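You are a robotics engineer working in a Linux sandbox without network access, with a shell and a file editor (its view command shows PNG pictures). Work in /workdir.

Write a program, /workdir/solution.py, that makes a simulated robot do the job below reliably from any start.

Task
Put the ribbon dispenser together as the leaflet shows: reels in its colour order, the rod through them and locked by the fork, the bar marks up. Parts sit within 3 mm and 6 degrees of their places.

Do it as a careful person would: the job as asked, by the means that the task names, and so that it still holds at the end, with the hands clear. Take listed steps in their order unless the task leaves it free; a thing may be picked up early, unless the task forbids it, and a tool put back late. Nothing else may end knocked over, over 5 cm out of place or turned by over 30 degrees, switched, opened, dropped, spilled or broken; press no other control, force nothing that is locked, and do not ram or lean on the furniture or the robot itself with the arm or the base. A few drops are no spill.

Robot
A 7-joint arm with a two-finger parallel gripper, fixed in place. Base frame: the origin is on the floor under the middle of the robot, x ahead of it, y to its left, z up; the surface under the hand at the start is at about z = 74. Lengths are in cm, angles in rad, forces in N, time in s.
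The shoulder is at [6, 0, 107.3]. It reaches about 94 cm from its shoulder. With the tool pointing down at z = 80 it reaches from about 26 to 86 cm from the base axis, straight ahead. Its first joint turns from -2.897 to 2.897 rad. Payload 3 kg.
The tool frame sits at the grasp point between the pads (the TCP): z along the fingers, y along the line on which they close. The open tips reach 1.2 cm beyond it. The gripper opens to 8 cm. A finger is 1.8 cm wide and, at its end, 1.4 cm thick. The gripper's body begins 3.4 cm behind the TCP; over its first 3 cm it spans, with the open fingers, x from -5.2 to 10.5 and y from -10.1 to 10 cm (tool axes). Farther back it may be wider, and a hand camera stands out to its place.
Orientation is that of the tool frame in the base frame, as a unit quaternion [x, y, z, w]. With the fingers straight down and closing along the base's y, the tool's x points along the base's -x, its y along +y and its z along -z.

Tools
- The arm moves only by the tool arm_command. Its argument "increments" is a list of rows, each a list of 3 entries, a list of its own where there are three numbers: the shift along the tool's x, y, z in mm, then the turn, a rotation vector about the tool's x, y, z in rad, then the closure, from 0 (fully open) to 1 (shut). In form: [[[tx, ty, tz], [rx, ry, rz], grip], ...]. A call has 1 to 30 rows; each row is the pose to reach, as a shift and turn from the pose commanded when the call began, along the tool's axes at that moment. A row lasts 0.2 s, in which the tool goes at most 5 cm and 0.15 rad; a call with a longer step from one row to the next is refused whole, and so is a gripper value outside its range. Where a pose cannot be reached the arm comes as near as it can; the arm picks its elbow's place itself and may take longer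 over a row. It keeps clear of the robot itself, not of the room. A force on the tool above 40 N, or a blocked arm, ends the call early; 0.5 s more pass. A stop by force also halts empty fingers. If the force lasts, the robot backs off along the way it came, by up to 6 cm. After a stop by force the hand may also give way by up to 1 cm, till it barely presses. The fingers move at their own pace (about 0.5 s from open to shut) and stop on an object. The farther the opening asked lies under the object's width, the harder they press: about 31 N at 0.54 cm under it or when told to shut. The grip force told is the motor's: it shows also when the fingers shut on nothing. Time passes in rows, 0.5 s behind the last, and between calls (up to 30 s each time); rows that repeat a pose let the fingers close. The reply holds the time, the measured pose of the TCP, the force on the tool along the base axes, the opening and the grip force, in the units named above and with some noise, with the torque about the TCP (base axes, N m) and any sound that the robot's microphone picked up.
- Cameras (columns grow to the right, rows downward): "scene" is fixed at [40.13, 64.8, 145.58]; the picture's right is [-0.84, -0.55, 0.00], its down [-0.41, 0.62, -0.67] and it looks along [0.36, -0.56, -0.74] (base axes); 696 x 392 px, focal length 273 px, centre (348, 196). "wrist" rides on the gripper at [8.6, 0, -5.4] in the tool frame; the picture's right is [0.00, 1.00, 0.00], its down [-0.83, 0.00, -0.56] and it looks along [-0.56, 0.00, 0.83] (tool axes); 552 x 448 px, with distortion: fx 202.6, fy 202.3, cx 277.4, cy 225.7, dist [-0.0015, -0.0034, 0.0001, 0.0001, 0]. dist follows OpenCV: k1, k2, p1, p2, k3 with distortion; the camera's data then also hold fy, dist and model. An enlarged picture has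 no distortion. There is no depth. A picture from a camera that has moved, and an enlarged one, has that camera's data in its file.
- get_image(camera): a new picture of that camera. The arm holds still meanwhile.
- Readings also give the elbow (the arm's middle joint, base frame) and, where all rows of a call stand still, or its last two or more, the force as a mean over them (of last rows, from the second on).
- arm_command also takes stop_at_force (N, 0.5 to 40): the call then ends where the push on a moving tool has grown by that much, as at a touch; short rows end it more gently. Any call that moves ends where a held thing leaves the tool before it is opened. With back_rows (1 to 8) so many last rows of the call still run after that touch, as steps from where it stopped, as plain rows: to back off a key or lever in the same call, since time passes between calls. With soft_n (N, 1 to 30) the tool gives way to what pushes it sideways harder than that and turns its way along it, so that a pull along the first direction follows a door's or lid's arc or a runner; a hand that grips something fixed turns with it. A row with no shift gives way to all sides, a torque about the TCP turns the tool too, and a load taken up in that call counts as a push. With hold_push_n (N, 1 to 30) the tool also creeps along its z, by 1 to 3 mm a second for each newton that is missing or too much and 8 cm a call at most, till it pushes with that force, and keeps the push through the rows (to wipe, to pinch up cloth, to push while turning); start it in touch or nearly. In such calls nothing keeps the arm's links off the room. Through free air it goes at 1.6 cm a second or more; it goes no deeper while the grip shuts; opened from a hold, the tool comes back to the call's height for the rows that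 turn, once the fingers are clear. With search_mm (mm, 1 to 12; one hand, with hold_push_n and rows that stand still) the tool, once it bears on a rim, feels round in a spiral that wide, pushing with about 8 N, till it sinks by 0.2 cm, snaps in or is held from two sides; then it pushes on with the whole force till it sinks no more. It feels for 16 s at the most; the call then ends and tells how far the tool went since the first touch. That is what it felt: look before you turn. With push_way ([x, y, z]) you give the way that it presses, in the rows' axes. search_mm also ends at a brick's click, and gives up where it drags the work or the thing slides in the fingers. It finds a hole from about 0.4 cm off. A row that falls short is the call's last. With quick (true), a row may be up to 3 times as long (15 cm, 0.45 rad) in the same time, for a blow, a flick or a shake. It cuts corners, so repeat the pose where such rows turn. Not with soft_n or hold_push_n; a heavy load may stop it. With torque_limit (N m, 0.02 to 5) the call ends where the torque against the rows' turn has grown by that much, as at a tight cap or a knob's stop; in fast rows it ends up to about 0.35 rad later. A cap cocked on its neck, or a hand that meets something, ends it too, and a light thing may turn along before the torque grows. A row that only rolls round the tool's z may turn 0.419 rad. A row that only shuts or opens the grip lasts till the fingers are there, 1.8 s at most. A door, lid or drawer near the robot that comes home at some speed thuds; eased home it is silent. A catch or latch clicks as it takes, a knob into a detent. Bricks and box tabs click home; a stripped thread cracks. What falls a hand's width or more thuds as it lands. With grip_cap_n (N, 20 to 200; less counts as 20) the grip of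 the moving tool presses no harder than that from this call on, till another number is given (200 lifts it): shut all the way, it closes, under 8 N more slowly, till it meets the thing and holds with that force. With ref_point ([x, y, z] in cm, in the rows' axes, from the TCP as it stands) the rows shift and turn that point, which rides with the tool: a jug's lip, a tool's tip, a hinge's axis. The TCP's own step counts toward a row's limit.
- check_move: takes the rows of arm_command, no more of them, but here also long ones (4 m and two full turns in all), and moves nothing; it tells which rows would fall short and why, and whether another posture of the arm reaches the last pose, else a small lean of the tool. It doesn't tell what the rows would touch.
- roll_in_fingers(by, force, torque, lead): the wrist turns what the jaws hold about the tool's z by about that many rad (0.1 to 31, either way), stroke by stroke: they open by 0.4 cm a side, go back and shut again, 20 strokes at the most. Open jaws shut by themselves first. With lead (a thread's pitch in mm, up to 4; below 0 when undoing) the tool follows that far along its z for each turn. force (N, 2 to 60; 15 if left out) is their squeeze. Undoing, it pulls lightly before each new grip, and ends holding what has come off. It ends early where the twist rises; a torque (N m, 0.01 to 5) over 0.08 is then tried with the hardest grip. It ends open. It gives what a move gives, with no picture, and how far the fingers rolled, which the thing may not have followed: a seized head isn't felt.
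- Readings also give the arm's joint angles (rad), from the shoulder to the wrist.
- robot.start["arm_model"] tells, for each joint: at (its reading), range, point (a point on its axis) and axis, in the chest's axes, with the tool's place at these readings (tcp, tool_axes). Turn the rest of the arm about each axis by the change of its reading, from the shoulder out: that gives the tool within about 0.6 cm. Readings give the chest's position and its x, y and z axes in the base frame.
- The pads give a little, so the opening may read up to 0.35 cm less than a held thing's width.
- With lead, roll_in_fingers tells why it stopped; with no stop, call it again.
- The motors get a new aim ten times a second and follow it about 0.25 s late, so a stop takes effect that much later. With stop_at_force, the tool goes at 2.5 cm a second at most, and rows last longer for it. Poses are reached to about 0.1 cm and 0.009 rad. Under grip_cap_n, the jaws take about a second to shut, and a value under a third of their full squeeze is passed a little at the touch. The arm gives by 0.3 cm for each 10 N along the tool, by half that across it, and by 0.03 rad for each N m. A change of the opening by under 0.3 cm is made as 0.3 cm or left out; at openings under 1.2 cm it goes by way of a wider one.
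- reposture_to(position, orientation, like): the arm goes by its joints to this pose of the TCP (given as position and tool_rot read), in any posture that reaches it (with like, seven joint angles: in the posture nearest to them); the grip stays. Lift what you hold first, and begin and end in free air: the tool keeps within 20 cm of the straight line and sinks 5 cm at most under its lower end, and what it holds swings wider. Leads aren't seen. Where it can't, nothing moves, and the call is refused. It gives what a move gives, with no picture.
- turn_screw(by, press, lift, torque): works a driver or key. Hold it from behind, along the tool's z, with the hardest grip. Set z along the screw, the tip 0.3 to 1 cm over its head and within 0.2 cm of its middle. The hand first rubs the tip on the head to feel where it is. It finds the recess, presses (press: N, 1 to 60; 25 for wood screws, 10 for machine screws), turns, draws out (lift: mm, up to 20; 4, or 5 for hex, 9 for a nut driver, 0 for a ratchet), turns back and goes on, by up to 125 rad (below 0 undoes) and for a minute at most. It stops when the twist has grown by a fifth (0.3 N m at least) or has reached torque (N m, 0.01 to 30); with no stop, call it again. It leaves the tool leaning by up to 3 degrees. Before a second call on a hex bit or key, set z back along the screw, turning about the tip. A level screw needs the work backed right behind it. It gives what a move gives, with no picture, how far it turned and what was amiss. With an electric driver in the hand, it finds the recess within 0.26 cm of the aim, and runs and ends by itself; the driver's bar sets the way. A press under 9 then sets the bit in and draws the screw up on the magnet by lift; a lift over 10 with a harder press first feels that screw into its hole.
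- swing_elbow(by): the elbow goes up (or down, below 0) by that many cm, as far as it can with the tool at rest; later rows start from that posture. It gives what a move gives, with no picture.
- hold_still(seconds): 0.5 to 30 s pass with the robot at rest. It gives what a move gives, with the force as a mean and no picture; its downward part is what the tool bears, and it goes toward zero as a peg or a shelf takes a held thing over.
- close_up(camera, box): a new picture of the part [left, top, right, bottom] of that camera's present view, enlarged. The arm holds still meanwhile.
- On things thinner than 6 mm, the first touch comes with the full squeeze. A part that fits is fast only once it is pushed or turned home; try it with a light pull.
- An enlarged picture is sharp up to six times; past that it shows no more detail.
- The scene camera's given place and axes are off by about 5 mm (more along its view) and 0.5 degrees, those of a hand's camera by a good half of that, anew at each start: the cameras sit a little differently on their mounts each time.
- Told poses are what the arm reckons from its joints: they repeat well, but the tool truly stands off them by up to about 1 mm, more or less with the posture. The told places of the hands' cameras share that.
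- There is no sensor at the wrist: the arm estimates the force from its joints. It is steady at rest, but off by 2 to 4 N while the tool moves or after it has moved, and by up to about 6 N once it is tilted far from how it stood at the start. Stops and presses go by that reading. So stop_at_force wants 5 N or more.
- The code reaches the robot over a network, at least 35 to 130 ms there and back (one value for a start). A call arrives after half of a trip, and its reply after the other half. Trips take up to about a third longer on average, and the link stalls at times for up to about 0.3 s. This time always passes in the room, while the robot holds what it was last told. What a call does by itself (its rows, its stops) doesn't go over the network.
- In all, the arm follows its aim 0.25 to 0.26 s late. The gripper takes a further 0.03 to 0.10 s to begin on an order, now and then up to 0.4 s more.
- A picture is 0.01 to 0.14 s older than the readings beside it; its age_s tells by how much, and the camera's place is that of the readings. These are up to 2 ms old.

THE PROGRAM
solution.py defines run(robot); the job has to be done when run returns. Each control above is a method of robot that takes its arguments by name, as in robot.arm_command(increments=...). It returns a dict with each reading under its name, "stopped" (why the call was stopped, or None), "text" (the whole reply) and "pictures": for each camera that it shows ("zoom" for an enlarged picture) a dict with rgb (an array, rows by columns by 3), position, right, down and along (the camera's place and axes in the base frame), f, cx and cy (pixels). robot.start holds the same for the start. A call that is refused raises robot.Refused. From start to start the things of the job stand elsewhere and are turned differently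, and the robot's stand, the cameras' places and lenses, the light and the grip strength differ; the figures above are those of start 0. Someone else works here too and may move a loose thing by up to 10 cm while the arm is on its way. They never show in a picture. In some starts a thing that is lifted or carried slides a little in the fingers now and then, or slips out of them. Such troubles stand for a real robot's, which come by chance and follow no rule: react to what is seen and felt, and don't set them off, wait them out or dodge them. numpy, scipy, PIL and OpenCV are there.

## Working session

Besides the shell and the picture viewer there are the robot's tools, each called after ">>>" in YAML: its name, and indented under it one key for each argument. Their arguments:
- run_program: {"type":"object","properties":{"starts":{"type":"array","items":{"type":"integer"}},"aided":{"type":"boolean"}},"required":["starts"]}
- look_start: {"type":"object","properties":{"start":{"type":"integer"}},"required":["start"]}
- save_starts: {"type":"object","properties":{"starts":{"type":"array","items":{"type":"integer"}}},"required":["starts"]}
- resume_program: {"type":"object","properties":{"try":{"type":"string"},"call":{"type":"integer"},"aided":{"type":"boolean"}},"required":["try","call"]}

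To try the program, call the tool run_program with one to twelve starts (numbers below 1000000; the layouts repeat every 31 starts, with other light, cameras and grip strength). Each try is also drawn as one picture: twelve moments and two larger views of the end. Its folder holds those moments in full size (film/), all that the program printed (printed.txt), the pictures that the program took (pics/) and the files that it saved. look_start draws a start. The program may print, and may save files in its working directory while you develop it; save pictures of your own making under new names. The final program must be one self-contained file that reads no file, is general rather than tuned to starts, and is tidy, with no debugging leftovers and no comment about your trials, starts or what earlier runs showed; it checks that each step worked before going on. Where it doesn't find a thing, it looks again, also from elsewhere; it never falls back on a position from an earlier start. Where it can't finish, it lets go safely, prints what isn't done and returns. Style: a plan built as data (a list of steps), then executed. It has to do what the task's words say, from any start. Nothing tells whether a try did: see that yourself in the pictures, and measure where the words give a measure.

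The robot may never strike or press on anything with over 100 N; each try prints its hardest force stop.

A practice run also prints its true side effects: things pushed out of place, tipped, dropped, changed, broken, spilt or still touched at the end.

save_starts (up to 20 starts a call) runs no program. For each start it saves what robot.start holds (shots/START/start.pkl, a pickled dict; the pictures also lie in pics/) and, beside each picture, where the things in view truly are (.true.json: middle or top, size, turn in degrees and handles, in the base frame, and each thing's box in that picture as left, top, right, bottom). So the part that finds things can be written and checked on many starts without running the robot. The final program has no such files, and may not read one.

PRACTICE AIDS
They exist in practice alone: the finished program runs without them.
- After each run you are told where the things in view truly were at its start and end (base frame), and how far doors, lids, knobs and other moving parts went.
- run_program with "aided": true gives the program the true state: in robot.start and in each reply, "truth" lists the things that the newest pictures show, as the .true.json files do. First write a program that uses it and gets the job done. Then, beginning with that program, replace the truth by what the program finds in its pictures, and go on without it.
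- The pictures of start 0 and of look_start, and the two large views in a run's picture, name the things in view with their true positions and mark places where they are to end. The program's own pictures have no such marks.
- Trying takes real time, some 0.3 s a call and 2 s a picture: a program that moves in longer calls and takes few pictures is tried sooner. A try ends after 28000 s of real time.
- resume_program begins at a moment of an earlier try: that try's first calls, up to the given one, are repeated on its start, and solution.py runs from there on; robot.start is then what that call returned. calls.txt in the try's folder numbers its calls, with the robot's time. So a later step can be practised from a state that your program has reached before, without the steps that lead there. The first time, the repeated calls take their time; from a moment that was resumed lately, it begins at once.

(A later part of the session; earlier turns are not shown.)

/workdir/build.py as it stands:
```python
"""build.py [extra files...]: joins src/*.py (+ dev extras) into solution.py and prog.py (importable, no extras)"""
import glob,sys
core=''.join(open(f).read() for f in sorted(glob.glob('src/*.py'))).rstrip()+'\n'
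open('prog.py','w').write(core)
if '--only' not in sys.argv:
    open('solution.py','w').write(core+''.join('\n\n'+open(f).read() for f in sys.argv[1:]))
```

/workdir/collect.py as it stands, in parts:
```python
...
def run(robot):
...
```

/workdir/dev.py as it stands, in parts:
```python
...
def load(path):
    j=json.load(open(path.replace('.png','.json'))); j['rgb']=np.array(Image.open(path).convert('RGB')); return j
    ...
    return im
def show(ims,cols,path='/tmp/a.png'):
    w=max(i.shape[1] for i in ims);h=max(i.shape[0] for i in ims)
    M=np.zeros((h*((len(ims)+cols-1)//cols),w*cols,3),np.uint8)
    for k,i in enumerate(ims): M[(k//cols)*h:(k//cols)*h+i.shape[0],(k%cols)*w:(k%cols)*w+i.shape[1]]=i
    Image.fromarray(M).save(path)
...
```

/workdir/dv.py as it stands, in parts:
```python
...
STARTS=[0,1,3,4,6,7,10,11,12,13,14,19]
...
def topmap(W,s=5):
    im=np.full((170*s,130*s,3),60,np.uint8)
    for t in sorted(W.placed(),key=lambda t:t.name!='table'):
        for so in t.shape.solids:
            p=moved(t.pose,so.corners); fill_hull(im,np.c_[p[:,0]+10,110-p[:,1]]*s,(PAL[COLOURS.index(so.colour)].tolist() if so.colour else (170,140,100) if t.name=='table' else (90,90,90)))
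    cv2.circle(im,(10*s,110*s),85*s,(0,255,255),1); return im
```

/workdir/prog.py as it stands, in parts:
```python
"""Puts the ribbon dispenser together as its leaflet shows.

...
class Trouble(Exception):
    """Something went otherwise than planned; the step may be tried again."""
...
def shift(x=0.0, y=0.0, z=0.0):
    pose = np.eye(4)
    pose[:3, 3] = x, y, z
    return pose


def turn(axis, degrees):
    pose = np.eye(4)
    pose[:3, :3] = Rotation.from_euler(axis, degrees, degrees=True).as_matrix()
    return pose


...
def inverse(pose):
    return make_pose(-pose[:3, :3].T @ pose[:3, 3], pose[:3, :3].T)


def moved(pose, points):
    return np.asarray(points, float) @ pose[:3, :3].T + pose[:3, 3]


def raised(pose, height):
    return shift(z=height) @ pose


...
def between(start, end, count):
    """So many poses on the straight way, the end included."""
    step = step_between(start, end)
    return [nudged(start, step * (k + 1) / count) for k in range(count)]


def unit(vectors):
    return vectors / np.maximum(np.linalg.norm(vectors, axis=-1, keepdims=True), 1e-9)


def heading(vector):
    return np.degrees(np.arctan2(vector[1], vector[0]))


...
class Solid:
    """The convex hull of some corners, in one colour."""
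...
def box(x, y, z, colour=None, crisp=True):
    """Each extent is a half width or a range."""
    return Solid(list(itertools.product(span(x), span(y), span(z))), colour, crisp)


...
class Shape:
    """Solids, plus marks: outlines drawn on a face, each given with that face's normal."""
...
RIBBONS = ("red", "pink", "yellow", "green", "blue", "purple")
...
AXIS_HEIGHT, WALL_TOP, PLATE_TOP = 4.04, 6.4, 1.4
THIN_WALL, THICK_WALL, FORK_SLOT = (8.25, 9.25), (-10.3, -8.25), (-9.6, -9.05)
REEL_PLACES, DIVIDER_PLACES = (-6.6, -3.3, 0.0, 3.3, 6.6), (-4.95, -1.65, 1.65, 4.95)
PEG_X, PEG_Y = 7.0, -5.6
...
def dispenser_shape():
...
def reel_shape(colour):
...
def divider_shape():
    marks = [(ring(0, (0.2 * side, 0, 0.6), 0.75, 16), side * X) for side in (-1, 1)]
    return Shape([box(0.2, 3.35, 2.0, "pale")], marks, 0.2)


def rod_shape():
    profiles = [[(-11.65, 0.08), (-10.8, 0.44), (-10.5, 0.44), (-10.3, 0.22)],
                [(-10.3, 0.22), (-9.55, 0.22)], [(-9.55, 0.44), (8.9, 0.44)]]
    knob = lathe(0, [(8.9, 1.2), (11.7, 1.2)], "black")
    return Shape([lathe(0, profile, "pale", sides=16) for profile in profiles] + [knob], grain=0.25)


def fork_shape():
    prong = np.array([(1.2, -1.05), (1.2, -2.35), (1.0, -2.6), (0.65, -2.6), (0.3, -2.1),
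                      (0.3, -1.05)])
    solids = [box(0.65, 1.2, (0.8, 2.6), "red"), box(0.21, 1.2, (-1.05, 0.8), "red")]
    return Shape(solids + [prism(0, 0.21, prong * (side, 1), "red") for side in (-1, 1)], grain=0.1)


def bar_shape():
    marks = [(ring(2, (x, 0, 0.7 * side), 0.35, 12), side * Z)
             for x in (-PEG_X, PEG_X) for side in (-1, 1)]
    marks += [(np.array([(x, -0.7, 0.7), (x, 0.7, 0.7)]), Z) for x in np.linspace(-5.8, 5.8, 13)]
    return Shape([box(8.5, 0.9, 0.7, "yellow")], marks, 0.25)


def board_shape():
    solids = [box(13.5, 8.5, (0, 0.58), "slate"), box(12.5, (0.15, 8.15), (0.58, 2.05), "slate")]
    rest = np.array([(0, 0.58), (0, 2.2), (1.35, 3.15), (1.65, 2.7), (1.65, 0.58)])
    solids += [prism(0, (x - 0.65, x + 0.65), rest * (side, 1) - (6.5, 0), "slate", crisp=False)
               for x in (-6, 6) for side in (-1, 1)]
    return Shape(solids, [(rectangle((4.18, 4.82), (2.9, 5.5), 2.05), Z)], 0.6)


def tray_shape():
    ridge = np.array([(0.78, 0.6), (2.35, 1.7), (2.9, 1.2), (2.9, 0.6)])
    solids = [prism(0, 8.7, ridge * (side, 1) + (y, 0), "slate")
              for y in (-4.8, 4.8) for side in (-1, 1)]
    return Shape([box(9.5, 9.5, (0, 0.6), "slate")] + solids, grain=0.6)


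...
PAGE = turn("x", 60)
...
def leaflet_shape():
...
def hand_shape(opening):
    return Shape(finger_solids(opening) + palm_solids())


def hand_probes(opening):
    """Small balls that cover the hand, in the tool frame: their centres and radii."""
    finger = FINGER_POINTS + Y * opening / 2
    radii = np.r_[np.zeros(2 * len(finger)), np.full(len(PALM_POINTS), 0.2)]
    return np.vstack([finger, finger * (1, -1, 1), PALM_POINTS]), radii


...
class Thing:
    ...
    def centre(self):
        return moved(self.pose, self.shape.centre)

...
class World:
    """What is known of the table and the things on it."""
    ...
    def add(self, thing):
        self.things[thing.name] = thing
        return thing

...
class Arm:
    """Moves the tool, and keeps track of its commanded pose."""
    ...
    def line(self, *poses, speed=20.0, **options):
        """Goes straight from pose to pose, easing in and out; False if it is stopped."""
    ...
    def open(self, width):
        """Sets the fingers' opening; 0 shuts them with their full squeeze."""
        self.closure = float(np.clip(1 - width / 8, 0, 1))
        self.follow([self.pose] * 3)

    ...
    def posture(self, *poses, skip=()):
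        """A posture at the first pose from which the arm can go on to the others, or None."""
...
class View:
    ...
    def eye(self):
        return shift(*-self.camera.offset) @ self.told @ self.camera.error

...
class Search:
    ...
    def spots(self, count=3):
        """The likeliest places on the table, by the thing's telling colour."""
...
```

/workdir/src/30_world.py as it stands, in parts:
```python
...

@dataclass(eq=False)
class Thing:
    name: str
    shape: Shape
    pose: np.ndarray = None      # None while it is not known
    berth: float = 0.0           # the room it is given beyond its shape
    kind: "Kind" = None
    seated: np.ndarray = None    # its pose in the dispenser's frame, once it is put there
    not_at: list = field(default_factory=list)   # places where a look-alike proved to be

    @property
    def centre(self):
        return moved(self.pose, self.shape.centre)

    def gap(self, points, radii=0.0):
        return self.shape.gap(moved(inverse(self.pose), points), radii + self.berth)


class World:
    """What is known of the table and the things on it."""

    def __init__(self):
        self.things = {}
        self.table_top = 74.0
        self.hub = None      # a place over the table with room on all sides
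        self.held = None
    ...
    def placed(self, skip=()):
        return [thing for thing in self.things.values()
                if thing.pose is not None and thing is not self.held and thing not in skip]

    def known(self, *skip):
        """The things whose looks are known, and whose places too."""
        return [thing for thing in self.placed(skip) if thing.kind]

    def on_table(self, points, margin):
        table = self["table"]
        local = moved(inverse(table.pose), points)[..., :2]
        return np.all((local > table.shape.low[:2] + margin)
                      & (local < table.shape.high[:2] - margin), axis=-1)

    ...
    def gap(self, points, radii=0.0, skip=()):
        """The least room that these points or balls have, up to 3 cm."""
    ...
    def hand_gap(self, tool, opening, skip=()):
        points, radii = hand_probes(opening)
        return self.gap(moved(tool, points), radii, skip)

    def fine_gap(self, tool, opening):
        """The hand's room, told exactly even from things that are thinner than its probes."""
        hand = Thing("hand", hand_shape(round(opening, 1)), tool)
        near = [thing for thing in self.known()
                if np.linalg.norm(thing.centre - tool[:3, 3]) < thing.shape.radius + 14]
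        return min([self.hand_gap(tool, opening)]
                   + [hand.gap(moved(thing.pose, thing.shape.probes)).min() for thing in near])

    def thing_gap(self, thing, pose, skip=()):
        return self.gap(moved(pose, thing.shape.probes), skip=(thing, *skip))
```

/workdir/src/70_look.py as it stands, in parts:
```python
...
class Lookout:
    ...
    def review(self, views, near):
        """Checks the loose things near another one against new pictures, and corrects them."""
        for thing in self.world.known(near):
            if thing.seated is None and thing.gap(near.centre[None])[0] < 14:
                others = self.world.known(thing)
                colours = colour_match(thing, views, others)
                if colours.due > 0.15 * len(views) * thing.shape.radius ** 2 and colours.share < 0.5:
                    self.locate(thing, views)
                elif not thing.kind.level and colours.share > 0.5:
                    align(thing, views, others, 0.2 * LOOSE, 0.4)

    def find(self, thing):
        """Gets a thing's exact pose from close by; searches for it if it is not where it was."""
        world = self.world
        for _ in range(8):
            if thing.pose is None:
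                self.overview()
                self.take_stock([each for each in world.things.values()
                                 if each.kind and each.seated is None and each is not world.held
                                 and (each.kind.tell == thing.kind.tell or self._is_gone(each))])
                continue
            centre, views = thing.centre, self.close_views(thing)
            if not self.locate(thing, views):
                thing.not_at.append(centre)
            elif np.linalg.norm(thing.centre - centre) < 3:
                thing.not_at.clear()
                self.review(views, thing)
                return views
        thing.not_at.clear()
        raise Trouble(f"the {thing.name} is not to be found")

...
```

View /workdir/start0/pics/000_scene.png

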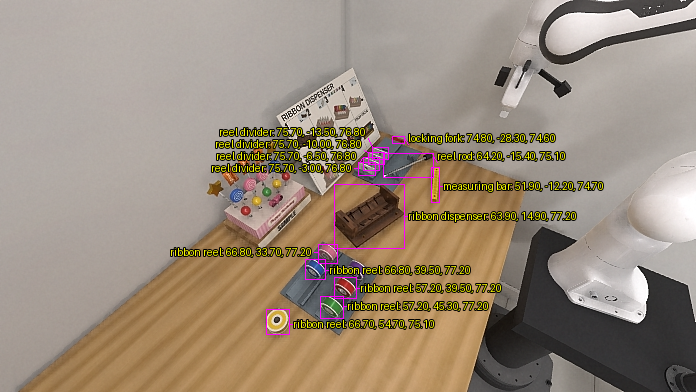

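```bash
cd /workdir; cat >> dv.py <<'EOF'
_WORLDS=None
class FakeRobot:
    def __init__(s,start): s.start=start
def offline(n):
    """world + arm from worlds.pkl (no pictures)"""
    global _WORLDS
    _WORLDS=_WORLDS or pickle.load(open('/workdir/worlds.pkl','rb'))
    st=pickle.load(open(f'/workdir/shots/{n}/start.pkl','rb')); W=World()
    for name,(pose,solids) in _WORLDS[n].items():
        if name in W.things: W[name].pose=pose
        else: W.add(Thing(name,Shape([Solid(c,'ink' if name=='clutter' else None) for c in solids]),pose,berth=.3 if name=='walls' else 0))
    t=W['table']; W.hub=moved(t.pose,(45,max(0,t.shape.low[1]+45),0)); W.table_top=t.pose[2,3]
    return W,Arm(FakeRobot(st),W)
EOF
cat > /tmp/w.py <<'EOF'
import sys; sys.path.insert(0,'/workdir')
from dv import *
ims=[]
for n in STARTS:
    W,A=offline(n); im=topmap(W,4)[130:640,130:450]
    D=W['dispenser'].pose; 
    p=moved(D,[(9.25,0,0),(33,0,0)]); q=(np.c_[p[:,0]+10,110-p[:,1]]*4-(130,130)).astype(int); im=np.ascontiguousarray(im); cv2.line(im,tuple(map(int,q[0])),tuple(map(int,q[1])),(255,0,255),2)
    cv2.putText(im,str(n),(5,20),0,.7,(255,255,255),2); ims.append(im)
im=np.vstack([np.hstack(ims[:6]),np.hstack(ims[6:])]); cv2.imwrite('/tmp/a.png',im[...,::-1])
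EOF
python3 /tmp/w.py; cat summ.py; python3 summ.py | head -60
```

```text
import json,pickle,sys,os
for s in sorted(map(int,os.listdir('shots'))):
    st=pickle.load(open(f'shots/{s}/start.pkl','rb'))
    T={}
    for c in ('scene','wrist'):
        for t in json.load(open(f'shots/{s}/pics/000_{c}.true.json'))['things']:
            T[(t['name'],tuple(t['centre']))]=t
    print('==',s,st['position'],st['tool_rot'],'chest',st['chest position'],'scene',st['pictures']['scene']['position'],st['pictures']['scene']['f'], st['pictures']['wrist']['f'])
    for k,t in sorted(T.items()):
        print('   ',t['name'][:9],t['centre'],t['size'],t['yaw'],t['tilt'],t['foot_top_z'])
== 0 [40.88, -15.25, 107.98] [0.0, 1.0, 0.0, 0.0] chest [-0.01, 0.01, 107.3] scene [ 40.13  64.8  145.58] 272.7 202.6
    locking f [74.8, -28.3, 74.6] [1.3, 2.4, 5.2] -2.0 90 [74.0, 75.3]
    measuring [51.9, -12.2, 74.7] [17.0, 1.8, 1.4] -72.0 0 [74.0, 75.4]
    reel divi [75.7, -13.5, 76.8] [0.4, 6.7, 4.0] -90.0 0 [74.8, 78.8]
    reel divi [75.7, -10.0, 76.8] [0.4, 6.7, 4.0] -90.0 0 [74.8, 78.8]
    reel divi [75.7, -6.5, 76.8] [0.4, 6.7, 4.0] -90.0 0 [74.8, 78.8]
    reel divi [75.7, -3.0, 76.8] [0.4, 6.7, 4.0] -90.0 0 [74.8, 78.8]
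    reel rod [64.2, -15.4, 75.1] [23.4, 2.4, 2.4] -116.0 0 [73.8, 76.4]
    ribbon di [63.9, 14.9, 77.2] [20.4, 11.4, 6.4] -108.0 0 [74.0, 80.4]
    ribbon re [57.2, 39.5, 77.2] [2.2, 5.2, 5.2] -90.0 0 [74.6, 79.8]
    ribbon re [57.2, 45.3, 77.2] [2.2, 5.2, 5.2] -90.0 0 [74.6, 79.8]
    ribbon re [66.7, 54.7, 75.1] [2.2, 5.2, 5.2] -42.0 90 [74.0, 76.2]
    ribbon re [66.8, 33.7, 77.2] [2.2, 5.2, 5.2] -90.0 0 [74.6, 79.8]
    ribbon re [66.8, 39.5, 77.2] [2.2, 5.2, 5.2] -90.0 0 [74.6, 79.8]
== 1 [39.26, 28.51, 108.81] [0.0, 1.0, 0.0, 0.0] chest [-0.01, -0.0, 107.3] scene [ 40.15  64.8  129.58] 295.8 202.6
    locking f [74.6, -24.7, 75.2] [1.3, 2.4, 5.2] 92.0 90 [74.6, 75.9]
    measuring [56.3, -9.7, 74.7] [17.0, 1.8, 1.4] 153.0 0 [74.0, 75.4]
    purple ri [62.2, 33.7, 77.2] [2.2, 5.2, 5.2] -90.0 0 [74.6, 79.8]
    reel divi [80.4, -8.4, 76.8] [0.4, 6.7, 4.0] -89.0 0 [74.8, 78.8]
    reel divi [80.4, -4.9, 76.8] [0.4, 6.7, 4.0] -89.0 0 [74.8, 78.8]
    reel divi [80.5, -15.4, 76.8] [0.4, 6.7, 4.0] -89.0 0 [74.8, 78.8]
    reel divi [80.5, -11.9, 76.8] [0.4, 6.7, 4.0] -89.0 0 [74.8, 78.8]
    reel rod [69.8, -16.4, 76.8] [23.4, 2.4, 2.4] -89.0 0 [75.6, 78.0]
    ribbon di [58.9, 15.9, 77.2] [20.4, 11.4, 6.4] -87.0 0 [74.0, 80.4]
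    ribbon re [58.7, 54.5, 75.1] [2.2, 5.2, 5.2] -77.0 90 [74.0, 76.2]
    ribbon re [62.2, 39.5, 77.2] [2.2, 5.2, 5.2] -90.0 0 [74.6, 79.8]
    ribbon re [71.1, 53.5, 75.1] [2.2, 5.2, 5.2] -89.0 90 [74.0, 76.2]
    ribbon re [71.8, 33.7, 77.2] [2.2, 5.2, 5.2] -90.0 0 [74.6, 79.8]
    ribbon re [71.8, 39.5, 77.2] [2.2, 5.2, 5.2] -90.0 0 [74.6, 79.8]
== 2 [38.03, 37.09, 106.89] [0.0, 1.0, 0.0, 0.0] chest [0.02, -0.01, 107.28] scene [ 22.22  65.04 129.57] 210.2 202.6
    locking f [80.4, 21.5, 75.2] [1.3, 2.4, 5.2] -15.0 90 [74.6, 75.9]
    measuring [59.3, 21.5, 74.7] [17.0, 1.8, 1.4] -18.0 0 [74.0, 75.4]
    purple ri [34.3, 53.7, 77.2] [2.2, 5.2, 5.2] -45.0 0 [74.6, 79.8]
    reel divi [72.2, 39.7, 76.8] [0.4, 6.7, 4.0] -47.0 0 [74.8, 78.8]
    reel divi [74.6, 37.1, 76.8] [0.4, 6.7, 4.0] -47.0 0 [74.8, 78.8]
    reel divi [77.0, 34.6, 76.8] [0.4, 6.7, 4.0] -47.0 0 [74.8, 78.8]
    reel divi [79.4, 32.0, 76.8] [0.4, 6.7, 4.0] -47.0 0 [74.8, 78.8]
    reel rod [72.2, 24.1, 76.8] [23.4, 2.4, 2.4] -47.0 0 [75.6, 78.0]
    reel tray [33.6, 61.2, 74.8] [19.0, 19.0, 1.7] -45.0 0 [74.0, 75.7]
    ribbon di [48.0, 46.5, 77.2] [20.4, 11.4, 6.4] 40.0 0 [74.0, 80.4]
    ribbon re [19.6, 67.6, 75.1] [2.2, 5.2, 5.2] -89.0 90 [74.0, 76.2]
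    ribbon re [26.7, 74.2, 75.1] [2.2, 5.2, 5.2] 1.0 90 [74.0, 76.2]
    ribbon re [30.2, 57.8, 77.2] [2.2, 5.2, 5.2] -45.0 0 [74.6, 79.8]
    ribbon re [37.0, 64.6, 77.2] [2.2, 5.2, 5.2] -45.0 0 [74.6, 79.8]
    ribbon re [41.1, 60.5, 77.2] [2.2, 5.2, 5.2] -45.0 0 [74.6, 79.8]
== 3 [46.76, -8.29, 109.43] [-0.001, 1.0, 0.0, 0.0] chest [-0.0, 0.0, 107.3] scene [ 39.93  64.81 145.68] 253.4 202.6
    locking f [70.5, -12.6, 75.2] [1.3, 2.4, 5.2] 76.0 90 [74.6, 75.9]
    measuring [50.3, -10.2, 74.7] [17.0, 1.8, 1.4] -17.0 0 [74.0, 75.4]
    parts boa [72.3, -13.8, 75.6] [27.0, 17.0, 3.2] -92.0 0 [74.0, 77.2]
    reel divi [76.5, -13.9, 76.8] [0.4, 6.7, 4.0] -92.0 0 [74.8, 78.8]
    reel divi [76.6, -10.4, 76.8] [0.4, 6.7, 4.0] -92.0 0 [74.8, 78.8]
    reel divi [76.7, -6.9, 76.8] [0.4, 6.7, 4.0] -92.0 0 [74.8, 78.8]
    reel divi [76.8, -3.4, 76.8] [0.4, 6.7, 4.0] -92.0 0 [74.8, 78.8]
    reel rod [67.2, -28.2, 74.9] [23.4, 2.4, 2.4] 165.0 68 [72.9, 76.9]
    ribbon di [62.3, 14.5, 77.2] [20.4, 11.4, 6.4] 50.0 0 [74.0, 80.4]
    ribbon re [57.2, 39.5, 77.2] [2.2, 5.2, 5.2] -90.0 0 [74.6, 79.8]
    ribbon re [66.8, 33.7, 77.2] [2.2, 5.2, 5.2] -90.0 0 [74.6, 79.8]
    ribbon re [66.8, 39.5, 77.2] [2.2, 5.2, 5.2] -90.0 0 [74.6, 79.8]
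    ribbon re [66.8, 45.3, 77.2] [2.2, 5.2, 5.2] -90.0 0 [74.6, 79.8]
    ribbon re [68.7, 54.5, 75.1] [2.2, 5.2, 5.2] 96.0 90 [74.0, 76.2]Traceback (most recent call last):
  File "/workdir/summ.py", line 10, in <module>
    print('   ',t['name'][:9],t['centre'],t['size'],t['yaw'],t['tilt'],t['foot_top_z'])
    ~~~~~^^^^^^^^^^^^^^^^^^^^^^^^^^^^^^^^^^^^^^^^^^^^^^^^^^^^^^^^^^^^^^^^^^^^^^^^^^^^^^
BrokenPipeError: [Errno 32] Broken pipe
```

View /tmp/a.png

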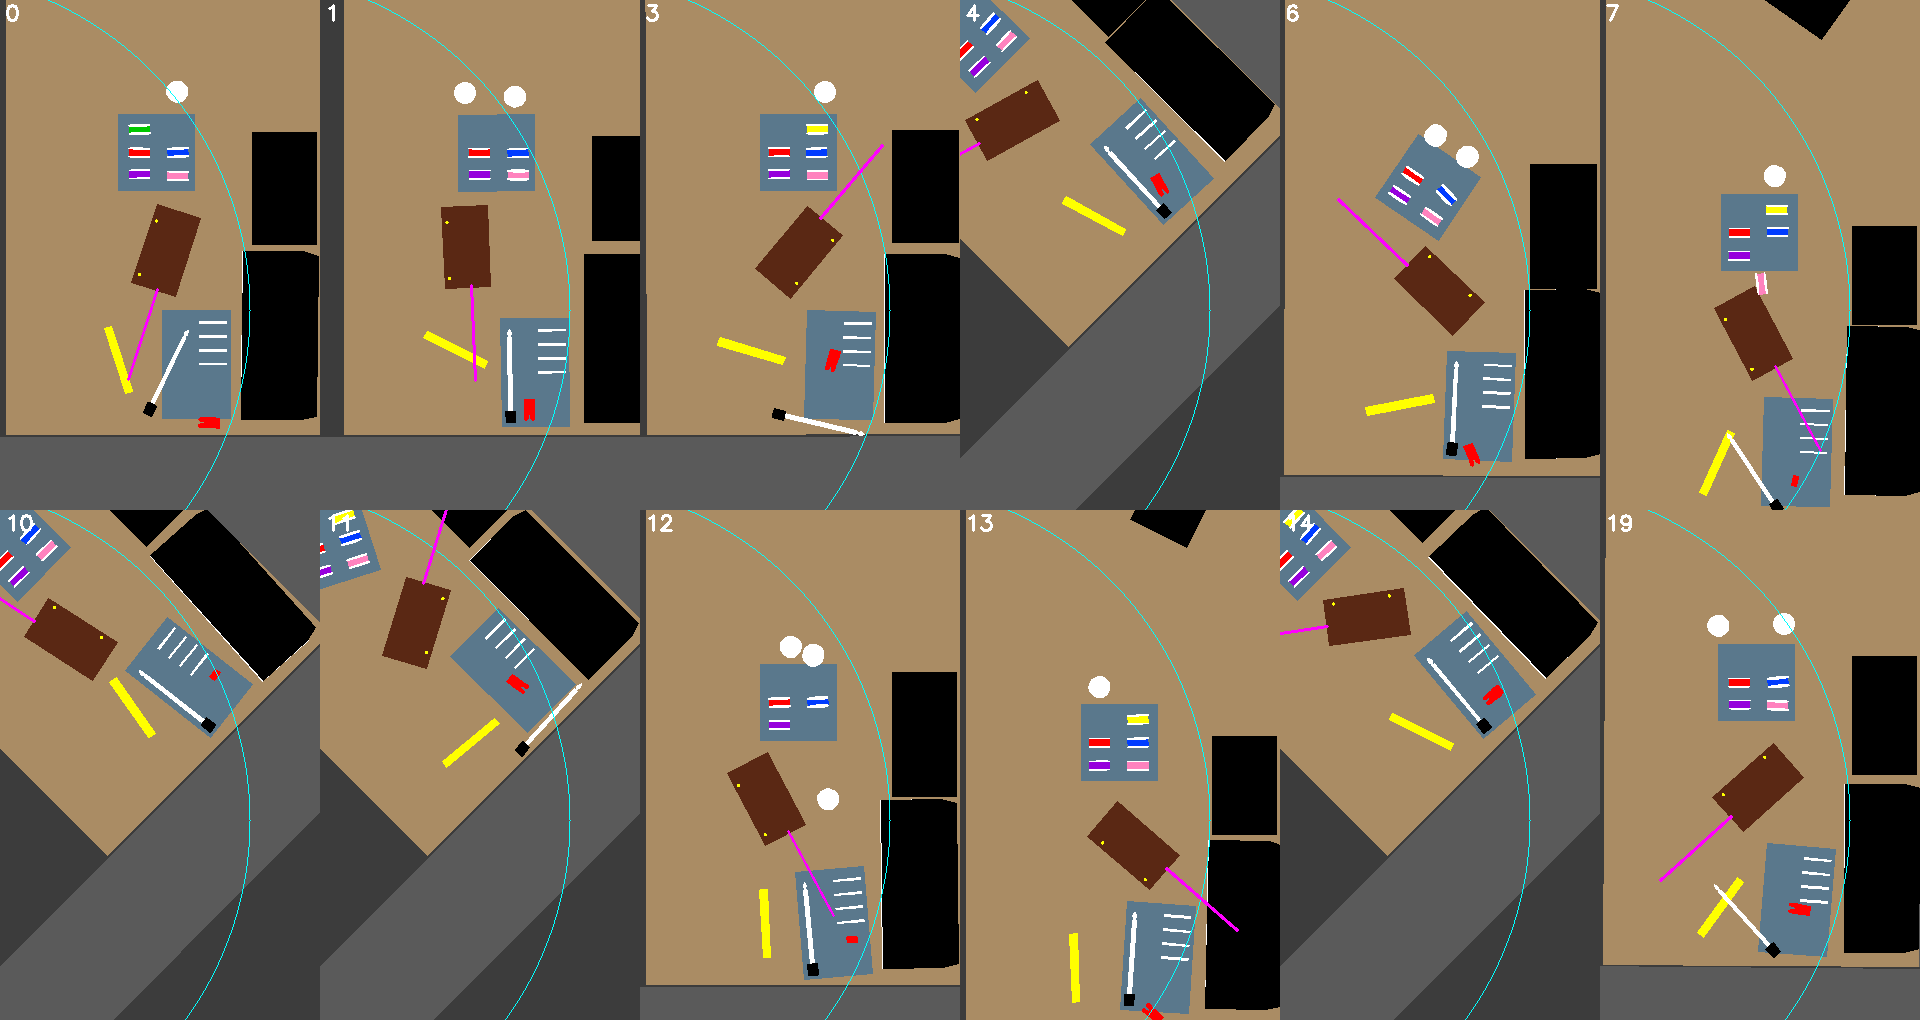

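```bash
cd /workdir; cat > src/25_kinds.py <<'EOF'
# ------------------------------------------------------------------------------------ kinds

PAD = np.array([(x, 0, z) for x in np.linspace(-0.85, 0.85, 18) for z in np.linspace(-0.55, 1.15, 18)])


@dataclass(eq=False)
class Grip:
    tool: np.ndarray    # the tool's pose in the thing's frame
    width: float
    cost: float
    seats: bool         # it holds the thing exactly enough to put it into its seat


@dataclass
class Pinch:
    """Two opposite sides of a box, by which the fingers can hold a thing near some spots."""
    axis: int
    sides: Solid
    spots: list
    cost: float = 0.0
    seats: bool = False
    square: bool = False                    # the fingers come square on, from the thing's top
    depths: tuple = (0.3, 0.6, 0.85, 1.1)   # how far beyond the TCP a spot may lie

    def grips(self):
        low, high = self.sides.corners.min(0), self.sides.corners.max(0)
        closing = [turn("z", -90), SAME, turn("x", 90)][self.axis] @ turn("y", 180)
        leans, asides = ([0], [0]) if self.square else (range(0, 360, 15), (-0.45, 0, 0.45))
        turns = [closing @ turn("y", lean) @ turn("z", flip) for lean in leans for flip in (0, 180)]
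        tools = [shift(*spot) @ each @ shift(aside, 0, -depth)
                 for spot, each, aside, depth in itertools.product(self.spots, turns, asides, self.depths)]
        pads = np.array([moved(tool, PAD) for tool in tools])
        holds = np.all((pads >= low) & (pads <= high), axis=2).mean(1)
        return [Grip(tool, (high - low)[self.axis], self.cost - np.log(hold), self.seats)
                for tool, hold in zip(tools, holds / holds.max()) if hold > 0.07]


@dataclass(eq=False)
class Kind:
    """What is known beforehand of one kind of thing."""
    shape: Shape
    tell: str                     # the colour that gives it away
    rests: tuple = (np.eye(4),)   # the ways it can lie on a flat top, the handiest first
    twins: tuple = ()             # turns after which it looks much the same
    anchor: np.ndarray = None     # where that colour is, if not all over
    level: bool = False           # it always stands flat on the table
    round: bool = False           # it is the same all round its x axis
    reversible: bool = True       # it is the same after half a turn about its z axis
    pinches: tuple = ()

    def __post_init__(self):
        self.anchor = self.shape.centre if self.anchor is None else self.anchor
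        self.rests = [raised(rest, -moved(rest, self.shape.corners)[:, 2].min())
                      for rest in self.rests]

    @cached_property
    def grips(self):
        return [grip for pinch in self.pinches for grip in pinch.grips()]

    def alike(self, pose):
        """The poses that can't be told from this one."""
        poses = [pose, pose @ turn("z", 180)] if self.reversible else [pose]
        if not self.round:
            return poses
        return [each @ turn("x", spin - heading(each[2, :0:-1]))
                for each in poses for spin in range(0, 360, 15)]


def about(point, rotation):
    return shift(*point) @ rotation @ shift(*-np.array(point))


def along(axis, *places):
    return [axis * place for place in places]


SAME = np.eye(4)
DISPENSER = Kind(dispenser_shape(), "walnut", twins=(about((-0.7, -1.1, 0), turn("z", 180)),),
                 level=True)
BOARD = Kind(board_shape(), "slate", twins=(turn("z", 180),), level=True)
TRAY = Kind(tray_shape(), "slate", twins=(turn("z", 90),), level=True)
LEAFLET = Kind(leaflet_shape(), "walnut", anchor=moved(PAGE, (10, 6.7, 0)), level=True)

DIVIDER = Kind(
    divider_shape(), "pale", rests=(SAME, turn("y", 90)), twins=(turn("y", 180),),
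    pinches=(Pinch(1, box(0.2, 3.35, 2), along(Z, 1.2), seats=True, square=True),
             Pinch(0, box(0.2, 3.35, 2), along(Z, 1.6), 0.6, seats=True, square=True),
             Pinch(1, box(0.2, 3.35, 2), along(Z, -1.2, 0, 1.2), 0.3),
             Pinch(0, box(0.2, 3.35, 2), [(0, y, z) for y in (-2.4, 0, 2.4) for z in (-1.2, 1.6)],
                   0.3, depths=(0.4, 0.9))))
REEL_PINCHES = (Pinch(1, box(0.96, 2.54, 0.5), [0 * X], seats=True, square=True, depths=(0.6,)),
                Pinch(1, box(0.96, 2.54, 0.5), along(X, -0.4, 0, 0.4), 0.2, depths=(0.3, 0.6)),
                Pinch(0, box(1.1, 2, 2), along(Z, 1.6), 0.4, square=True))
REELS = {colour: Kind(reel_shape(colour), colour, rests=(SAME, turn("y", 90)), round=True,
                      pinches=REEL_PINCHES) for colour in RIBBONS}
ROD = Kind(
    rod_shape(), "black", rests=(turn("y", -2.2),), anchor=10.3 * X, round=True, reversible=False,
    pinches=(Pinch(1, box(8.9, 0.44, 0.3), along(X, 7.4, 5, 2.6), seats=True, square=True,
                   depths=(0.3,)),
             Pinch(1, box(8.9, 0.44, 0.3), along(X, 7.4, 5, 1, -4), 0.2, depths=(0.6, 0.85)),
             Pinch(1, box((8.9, 11.7), 1.2, 0.4), along(X, 10.3), 0.4, depths=(0.3, 0.6)),
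             Pinch(0, box((8.9, 11.7), 0.9, (0.5, 1.2)), [(10.3, 0, 0.9)], 1.0, square=True,
                   depths=(0.9,))))
FORK = Kind(
    fork_shape(), "red", rests=(turn("y", 90), turn("x", 90), turn("y", 180), SAME),
    twins=(turn("x", 180),),
    pinches=(Pinch(0, box(0.65, 1.2, (0.8, 2.6)), along(Z, 1.7), seats=True),
             Pinch(1, box(0.65, 1.2, (0.8, 2.6)), along(Z, 1.7, 2.1), 0.2, seats=True),
             Pinch(1, box(0.21, 1.2, (-2.35, 0.8)), along(Z, -1.2), 1.0),
             Pinch(2, box(0.21, 1.0, 2.6), [0 * X], 1.0)))
BAR = Kind(
    bar_shape(), "yellow", rests=(SAME, turn("y", 90), turn("x", 90)), twins=(turn("x", 180),),
    pinches=(Pinch(1, box(8.5, 0.9, 0.7), along(Z, 0.7), seats=True, square=True, depths=(0.8,)),
             *(Pinch(axis, box(8.5, 0.9, 0.7), along(X, -6, 0, 6), 0.2) for axis in (1, 2))))

DIVIDERS = [f"divider {number}" for number in (1, 2, 3, 4)]
CAST = [("dispenser", DISPENSER), ("leaflet", LEAFLET), ("board", BOARD), ("tray", TRAY),
        ("bar", BAR), *((f"{colour} reel", REELS[colour]) for colour in RIBBONS),
        *((name, DIVIDER) for name in DIVIDERS), ("rod", ROD), ("fork", FORK)]


EOF
python3 - <<'EOF'
import re
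p='/workdir/src/30_world.py'; s=open(p).read()
old=s[s.index('@dataclass(eq=False)\nclass Thing'):s.index('    @property\n    def centre')]
new='''class Thing:
    def __init__(self, name, shape, pose=None, berth=0.0, kind=None):
        self.name, self.shape, self.kind = name, shape, kind
        self.berth = berth    # the room it is given beyond its shape
        self.host = None      # the thing in which it is seated, and with which it moves
        self.pose = pose      # None while it is not known
        self.not_at = []      # places where it was looked for in vain

    @property
    def pose(self):
        if self.host is None:
            return self._pose
        return None if self.host.pose is None else self.host.pose @ self._pose

    @pose.setter
    def pose(self, pose):
        self.host = None if pose is None else self.host
        self._pose = pose if self.host is None else inverse(self.host.pose) @ pose

    def ride_on(self, host):
        pose, self.host = self.pose, host
        self.pose = pose

'''
s=s.replace(old,new); open(p,'w').write(s)
p='/workdir/src/70_look.py'; s=open(p).read()
s=s.replace('thing.seated is None','thing.host is None').replace('each.seated is None','each.host is None'); open(p,'w').write(s)
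EOF
python3 build.py --only; cat > /tmp/g.py <<'EOF'
import sys; sys.path.insert(0,'/workdir')
from dv import *
for k,n in ((DIVIDER,'div'),(REELS['red'],'reel'),(ROD,'rod'),(FORK,'fork'),(BAR,'bar')):
    t=time.time(); g=k.grips; print(n,len(g),sum(x.seats for x in g),'%.2f'%(time.time()-t),len(k.shape.probes))
W,A=offline(0); T=W['divider 1']; tool=T.pose@DIVIDER.grips[0].tool
t=time.time()
for _ in range(50): r=W.fine_gap(tool,8)
print(r,(time.time()-t)/50); t=time.time()
for _ in range(50): r=W.hand_gap(tool,8)
print(r,(time.time()-t)/50,len(hand_probes(8)[0])); t=time.time()
for _ in range(10): r=A.posture(raised(tool,4),tool)
print(r,(time.time()-t)/10)
print(REELS['red'].alike(turn('z',20)@turn('x',50))[0])
EOF
python3 /tmp/g.py
```

```text
div 3472 16 0.12 91
reel 874 2 0.03 241
rod 1448 6 0.05 188
fork 2880 1728 0.10 93
bar 3458 2 0.10 198
0.6499999999999857 0.004738302230834961
0.6499999999999857 0.0019097566604614259 1139
[-0.046  0.772  0.     1.579  0.017  0.792  1.51 ] 0.00333256721496582
[[ 0.94  -0.262 -0.22   0.   ]
 [ 0.342  0.72   0.604  0.   ]
 [ 0.    -0.643  0.766  0.   ]
 [ 0.     0.     0.     1.   ]]
```

```bash
cd /workdir; sed -i 's/heading(each\[2, :0:-1\])/heading(each[2, [2, 1]])/' src/25_kinds.py
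cat > src/80_plan.py <<'EOF'
# --------------------------------------------------------------------------------- planning

HOVER = 4.5   # how far over a thing the hand stops to look


@dataclass
class Seat:
    """Where a part belongs in the dispenser's frame, and how it gets there."""
    pose: np.ndarray
    way: np.ndarray          # the direction from which it comes
    entry: float             # so far out it first meets its guides
    tight: np.ndarray        # the direction in which these leave it least play
    releases: tuple = (0.0,)   # so far out it may be let go, to be pressed home afterwards

    def drawn_out(self, distance):
        return shift(*(distance * self.way)) @ self.pose


@dataclass
class Stance:
    """How the hand stands at a thing, to take it or to let it go."""
    path: list               # the tool's poses on its way there
    opening: float
    out: np.ndarray          # the direction in which the open hand comes and goes
    room: float
    joints: np.ndarray = None   # a posture for the first pose

    @property
    def tool(self):
        return self.path[-1]


class Site:
    """A place where a thing lies or is to lie, and the ways in which the hand can be there.

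    Each option is a path of the thing's poses. They are checked only as far as needed."""

    def __init__(self, arm, thing, options, grips, margins, costs=0.0):
        self.arm, self.thing, self.options, self.grips = arm, thing, options, grips
        self.margins, self.stances = margins, {}
        ends = np.array([option[-1] for option in options])
        self.tools = ends[:, None] @ np.array([grip.tool for grip in grips])
        heights = self.tools[:, :, 2]
        lowest = (heights[..., :3] @ hand_shape(0.5).corners.T).min(2) + heights[..., 3]
        leans = np.degrees(np.arccos(np.clip(-heights[..., 2], -1, 1)))
        self.costs = (leans / 60) ** 2 + np.abs(heights[..., 1]) + np.reshape(costs, (-1, 1))
        self.costs[(leans > 92) | (lowest < arm.world.table_top + 0.1)] = np.inf
        self.least = self.costs.min(0)

    def best(self, index):
        return self.stances.get((self.costs[:, index].argmin(), index))

    def has_room(self, index):
        """Whether the best option for a grip is known to have room; if not, that is looked into."""
        if self.best(index):
            return True
        option = self.costs[:, index].argmin()
        stance = self.stances[option, index] = self._stance(self.options[option], self.grips[index])
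        self.costs[option, index] += max(0, 0.4 - stance.room) if stance else np.inf
        self.least[index] = self.costs[:, index].min()
        return False

    def is_reached(self, index):
        stance = self.best(index)
        if stance.joints is None:
            stance.joints = self.arm.posture(*stance.path, skip=(self.thing,))
        if stance.joints is None:
            offsets = np.abs(self.tools - stance.tool)[..., :3, :] * (30, 30, 30, 1)
            self.costs[offsets.max((2, 3)) < 1] = np.inf
            self.least = self.costs.min(0)
        return stance.joints is not None

    def _stance(self, option, grip):
        world, thing = self.arm.world, self.thing
        path = [pose @ grip.tool for pose in option]
        tool, closed = path[-1], hand_shape(round(grip.width + 0.3, 1))
        out = unit(Z - tool[2, 1] * tool[:3, 1])
        if closed.gap(moved(inverse(grip.tool), thing.shape.probes)).min() < 0:
            return None
        lying = Thing(thing.name, thing.shape, option[-1])
        stances = []
        for margin in self.margins:
            opening, room = min(grip.width + margin, 8), 3.0
            for height in (0, 1, 2.2, HOVER):
                if room > 0.08:
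                    pose = shift(*(height * out)) @ tool
                    room = min(room, world.fine_gap(pose, opening, thing, lying))
            stances.append(Stance(path, opening, out, room))
            if room > 0.3 or world.hand_gap(tool, grip.width, (thing,)) < 0:
                break
        stance = max(stances, key=lambda each: each.room)
        if len(path) == 1:
            stance.path = [shift(*(HOVER * out)) @ tool, tool]
        carried = (pose for pair in zip(path, path[1:]) for pose in between(*pair[::-1], 8))
        if stance.room > 0.08 and all(world.hand_gap(pose, grip.width, (thing,)) > 0.08
                                      for pose in carried):
            return stance
        return None


class Planner:
    """Chooses how to grip a thing, and where to set it down if it has to be gripped anew."""
    TAKING, LEAVING = (1.8, 1.0, 0.6), (0.9, 0.5)   # how much wider than a thing the hand opens

    def __init__(self, world, arm):
        self.world, self.arm = world, arm

    def to_seat(self, thing, seat):
        """A grip with the stances for taking a thing and for seating it, or None."""
        grips = [grip for grip in thing.kind.grips if grip.seats]
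        return self._choose(grips, self._source(thing, grips), self._seat_site(thing, seat, grips))

    def can_seat(self, thing, seat):
        grips = [grip for grip in thing.kind.grips if grip.seats]
        return self._choose(grips, self._seat_site(thing, seat, grips)) is not None

    def to_table(self, thing):
        """A grip with the stances for taking a thing and for setting it down more handily."""
        grips = thing.kind.grips
        source = self._source(thing, grips)
        for rest in thing.kind.rests:
            move = self._choose(grips, source, self._rest_site(thing, rest, grips))
            if move:
                return move
        raise Trouble(f"there is no way to take the {thing.name}")

    def onward(self, thing, grip, seat=None):
        """The stance for seating, or else for setting down, a thing that is held already."""
        sites = [self._seat_site(thing, seat, [grip])] if seat else (
            self._rest_site(thing, rest, [grip]) for rest in thing.kind.rests)
        moves = filter(None, (self._choose([grip], site) for site in sites))
        return next(moves, (None, None))[1]

    def _source(self, thing, grips):
        options = [[pose] for pose in thing.kind.alike(thing.pose)]
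        return Site(self.arm, thing, options, grips, self.TAKING)

    def _seat_site(self, thing, seat, grips):
        frame = self.world["dispenser"].pose
        outside = frame @ seat.drawn_out(seat.entry + 0.8)
        height = self.world.table_top + WALL_TOP + 2.5 - moved(outside, thing.shape.corners)[:, 2].min()
        paths = [[raised(outside, max(height, 0)), outside, frame @ seat.drawn_out(release)]
                 for release in seat.releases]
        riders = [each for each in self.world.known() if "dispenser" in (each.name, each.host and each.host.name)]
        lane = (pose for pair in zip(paths[0], paths[0][1:]) for pose in between(*pair, 8))
        blocked = any(self.world.thing_gap(thing, pose, riders) < 0.3 for pose in lane)
        turns = [inverse(outside) @ pose for pose in thing.kind.alike(outside)]
        options = [[pose @ each for pose in path] for path in paths for each in turns]
        costs = np.repeat(0.1 * np.array(seat.releases), len(turns))
        return Site(self.arm, thing, options, grips, self.LEAVING, np.inf if blocked else costs)

    def _rest_site(self, thing, rest, grips):
        spot = shift(*self.free_spot(thing))
        turns = (SAME, turn("z", 180)) if thing.kind.reversible else (SAME,)
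        if thing.kind.round:
            turns = [each @ turn("x", spin) for each in turns for spin in (0, 180)]
        options = [[spot @ turn("z", yaw) @ rest @ each]
                   for yaw in range(0, 360, 30) for each in turns]
        return Site(self.arm, thing, options, grips, self.LEAVING)

    def free_spot(self, thing):
        """A place on the table with room all round, in easy reach and near the thing."""
        world = self.world
        spots = np.array([moved(turn("z", bearing), (reach, 0, world.table_top))
                          for bearing in range(-180, 180, 3) for reach in range(44, 70, 2)])
        size = thing.shape.radius
        spots = spots[world.on_table(spots, size + 6)]
        room = np.min([other.gap(spots + 0.3 * Z) for other in world.placed((thing, world["table"]))], axis=0)
        near = self.arm.pose[:3, 3] if thing is world.held else thing.centre
        costs = (10 * (size + 9 - room).clip(0) + np.abs(np.linalg.norm(spots[:, :2], axis=1) - 54)
                 + 0.2 * np.linalg.norm(spots - near, axis=1))
        return spots[costs.argmin()]

    @staticmethod
    def _choose(grips, *sites):
        costs = np.array([grip.cost for grip in grips])
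        for _ in range(6000):
            totals = costs + sum(site.least for site in sites)
            index = totals.argmin()
            if totals[index] == np.inf:
                break
            if all(site.has_room(index) for site in sites) \
                    and all(site.is_reached(index) for site in sites):
                return (grips[index], *(site.best(index) for site in sites))
        return None


def build_seats(order):
    """Each part's seat, in the leaflet's order of steps."""
    seats = {name: Seat(shift(x, 0, PLATE_TOP + 2), Z, 1.8, Y)
             for name, x in zip(DIVIDERS, DIVIDER_PLACES)}
    seats |= {f"{colour} reel": Seat(shift(x, 0, AXIS_HEIGHT), Z, 4.4, X)
              for colour, x in zip(order, REEL_PLACES)}
    seats["rod"] = Seat(shift(0.45, 0, AXIS_HEIGHT), X, 20.5, Y, (3.0, 5.4, 7.8))
    seats["fork"] = Seat(shift(np.mean(FORK_SLOT), 0, WALL_TOP - 0.8), Z, 3.4, X)
    seats["bar"] = Seat(shift(0, PEG_Y, PLATE_TOP + 0.7), Z, 1.05, Y, (0.95,))
    return seats


EOF
python3 - <<'EOF'
p='/workdir/src/30_world.py'; s=open(p).read()
old=s[s.index('    def fine_gap'):s.index('    def thing_gap')]
new='''    def fine_gap(self, tool, opening, thing, stand_in):
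        """The hand's room, even from things thinner than its probes, if a thing lay elsewhere."""
        room = self.hand_gap(tool, opening, (thing,))
        hand = Thing("hand", hand_shape(round(opening, 1)), tool)
        for other in [stand_in] + self.known(thing):
            if room > 0 and other.gap(tool[None, :3, 3])[0] < 12 and other.shape.radius < 13:
                room = min(room, hand.gap(moved(other.pose, other.shape.probes)).min())
        return room

'''
s=s.replace(old,new); open(p,'w').write(s)
EOF
python3 build.py --only; cat > t3.py <<'EOF'
from dv import *
ORDER=['red','pink','yellow','green','blue']
def desc(st):
    t=st.tool; return 'lean%.0f/%.0f room%.2f op%.1f'%(np.degrees(np.arcsin(-t[2,0])),np.degrees(np.arcsin(t[2,1])),st.room,st.opening)
for n in list(map(int,sys.argv[1:])) or STARTS:
    W,A=offline(n); PL=Planner(W,A); print('==',n)
    for name,seat in build_seats(ORDER).items():
        T=W[name]; t=time.time(); out=''
        for k in range(4):
            m=PL.to_seat(T,seat)
            if m: out+=' SEAT w%.1f c%.1f %s -> %s'%(m[0].width,m[0].cost,desc(m[1]),desc(m[2])); break
            if not PL.can_seat(T,seat): out+=' CANNOT SEAT'; break
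            try: m=PL.to_table(T)
            except Trouble as e: out+=' '+str(e); break
            T.pose=m[2].tool@inverse(m[0].tool); out+=' TABLE w%.1f c%.1f %s -> %s @%s;'%(m[0].width,m[0].cost,desc(m[1]),desc(m[2]),np.round(T.centre))
        if k or 'CANNOT' in out or 'no way' in out or time.time()-t>1.5 or name in('fork','rod') or m[0].cost>.3: print('  ',name,out,'%.1fs'%(time.time()-t))
        T.pose=W['dispenser'].pose@seat.pose; T.ride_on(W['dispenser'])
EOF
python3 t3.py 0 1 3
```

```text
== 0
   yellow reel  TABLE w5.1 c0.6 lean29/-1 room0.45 op6.9 -> lean-60/0 room0.41 op6.0 @[40. 36. 77.]; SEAT w5.1 c0.0 lean0/0 room0.86 op6.9 -> lean-0/0 room0.24 op6.0 7.5s
   rod  TABLE w2.4 c0.6 lean15/0 room0.13 op3.0 -> lean17/0 room0.46 op3.3 @[43. 16. 75.]; SEAT w0.9 c0.0 lean2/0 room0.20 op2.7 -> lean-0/0 room0.46 op1.8 1.0s
   fork  there is no way to take the fork 3.2s
== 1
   divider 1  there is no way to take the divider 1 0.2s
   yellow reel  TABLE w5.1 c0.4 lean29/-0 room0.10 op5.7 -> lean-60/0 room0.41 op6.0 @[40. 36. 77.]; SEAT w5.1 c0.0 lean0/0 room0.86 op6.9 -> lean-0/-0 room0.24 op6.0 6.6s
   green reel  TABLE w5.1 c0.4 lean28/0 room0.14 op6.9 -> lean-60/0 room0.41 op6.0 @[40. 36. 77.]; SEAT w5.1 c0.0 lean0/0 room0.86 op6.9 -> lean-0/-0 room0.24 op6.0 6.1s
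   rod  SEAT w0.9 c0.0 lean0/0 room0.60 op2.7 -> lean-0/-0 room0.46 op1.8 0.1s
   fork  there is no way to take the fork 3.6s
== 3
   divider 2  there is no way to take the divider 2 0.2s
   green reel  TABLE w5.1 c0.6 lean29/-0 room0.52 op6.9 -> lean-60/0 room0.41 op6.0 @[40. 36. 77.]; SEAT w5.1 c0.0 lean0/0 room0.86 op6.9 -> lean0/0 room0.24 op6.0 7.3s
   rod  CANNOT SEAT 1.2s
   fork  TABLE w5.2 c1.7 lean3/-2 room0.25 op5.8 -> lean0/0 room0.45 op6.1 @[40. 36. 75.]; SEAT w2.4 c1.2 lean-30/-0 room0.34 op4.2 -> lean60/0 room0.08 op2.9 4.7s
```

```bash
cd /workdir; sed -i 's/self.costs\[option, index\] += max(0, 0.4 - stance.room) if stance else np.inf/self.costs[option, index] += 0.25 - min(stance.room, 0.5) if stance else np.inf/' src/80_plan.py; python3 build.py --only; cat > /tmp/g.py <<'EOF'
import sys; sys.path.insert(0,'/workdir')
from dv import *
import cProfile,pstats
W,A=offline(1); PL=Planner(W,A)
print(W['divider 1'].pose, W['fork'].pose)
W,A=offline(0); PL=Planner(W,A); print(W['fork'].pose, W['walls'].gap(W['fork'].centre[None]), W['board'].gap(moved(W['fork'].pose,FORK.shape.corners)).min())
cProfile.run("PL.to_table(W['yellow reel'])",'/tmp/prof'); pstats.Stats('/tmp/prof').sort_stats('cumtime').print_stats(14)
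EOF
python3 /tmp/g.py | cut -c1-150
```

```text
[[-0.015  1.    -0.    80.416]
 [ 1.     0.015  0.006 -4.959]
 [ 0.006 -0.    -1.    76.815]
 [ 0.     0.     0.     1.   ]] [[  0.005  -1.     -0.004  74.733]
 [ -0.024  -0.004   1.    -24.883]
 [ -1.     -0.005  -0.024  75.105]
 [  0.      0.      0.      1.   ]]
[[ -0.038   0.048   0.998  74.687]
 [  0.047   0.998  -0.046 -28.038]
 [ -0.998   0.046  -0.04   74.807]
 [  0.      0.      0.      1.   ]] [3.362] -0.049373859962548394
Tue Dec 29 21:22:54 2026    /tmp/prof

         1502662 function calls (1502557 primitive calls) in 2.968 seconds

   Ordered by: cumulative time
   List reduced from 246 to 14 due to restriction <14>

   ncalls  tottime  percall  cumtime  percall filename:lineno(function)
        1    0.000    0.000    2.968    2.968 {built-in method builtins.exec}
        1    0.000    0.000    2.968    2.968 <string>:1(<module>)
        1    0.000    0.000    2.968    2.968 /workdir/prog.py:1660(to_table)
        1    0.002    0.002    2.844    2.844 /workdir/prog.py:1717(_choose)
  200/117    0.000    0.000    2.841    0.024 {built-in method builtins.all}
      233    0.001    0.000    2.774    0.012 /workdir/prog.py:1725(<genexpr>)
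      118    0.002    0.000    2.774    0.024 /workdir/prog.py:1596(has_room)
      113    0.017    0.000    2.770    0.025 /workdir/prog.py:1616(_stance)
     1000    0.027    0.000    2.260    0.002 /workdir/prog.py:598(fine_gap)
     1274    0.003    0.000    1.919    0.002 /workdir/prog.py:594(hand_gap)
     1278    0.104    0.000    1.817    0.001 /workdir/prog.py:584(gap)
    25377    0.048    0.000    1.706    0.000 /workdir/prog.py:535(gap)
    25496    0.465    0.000    1.253    0.000 /workdir/prog.py:174(gap)
    98233    0.676    0.000    0.676    0.000 {method 'reduce' of 'numpy.ufunc' objects}
```

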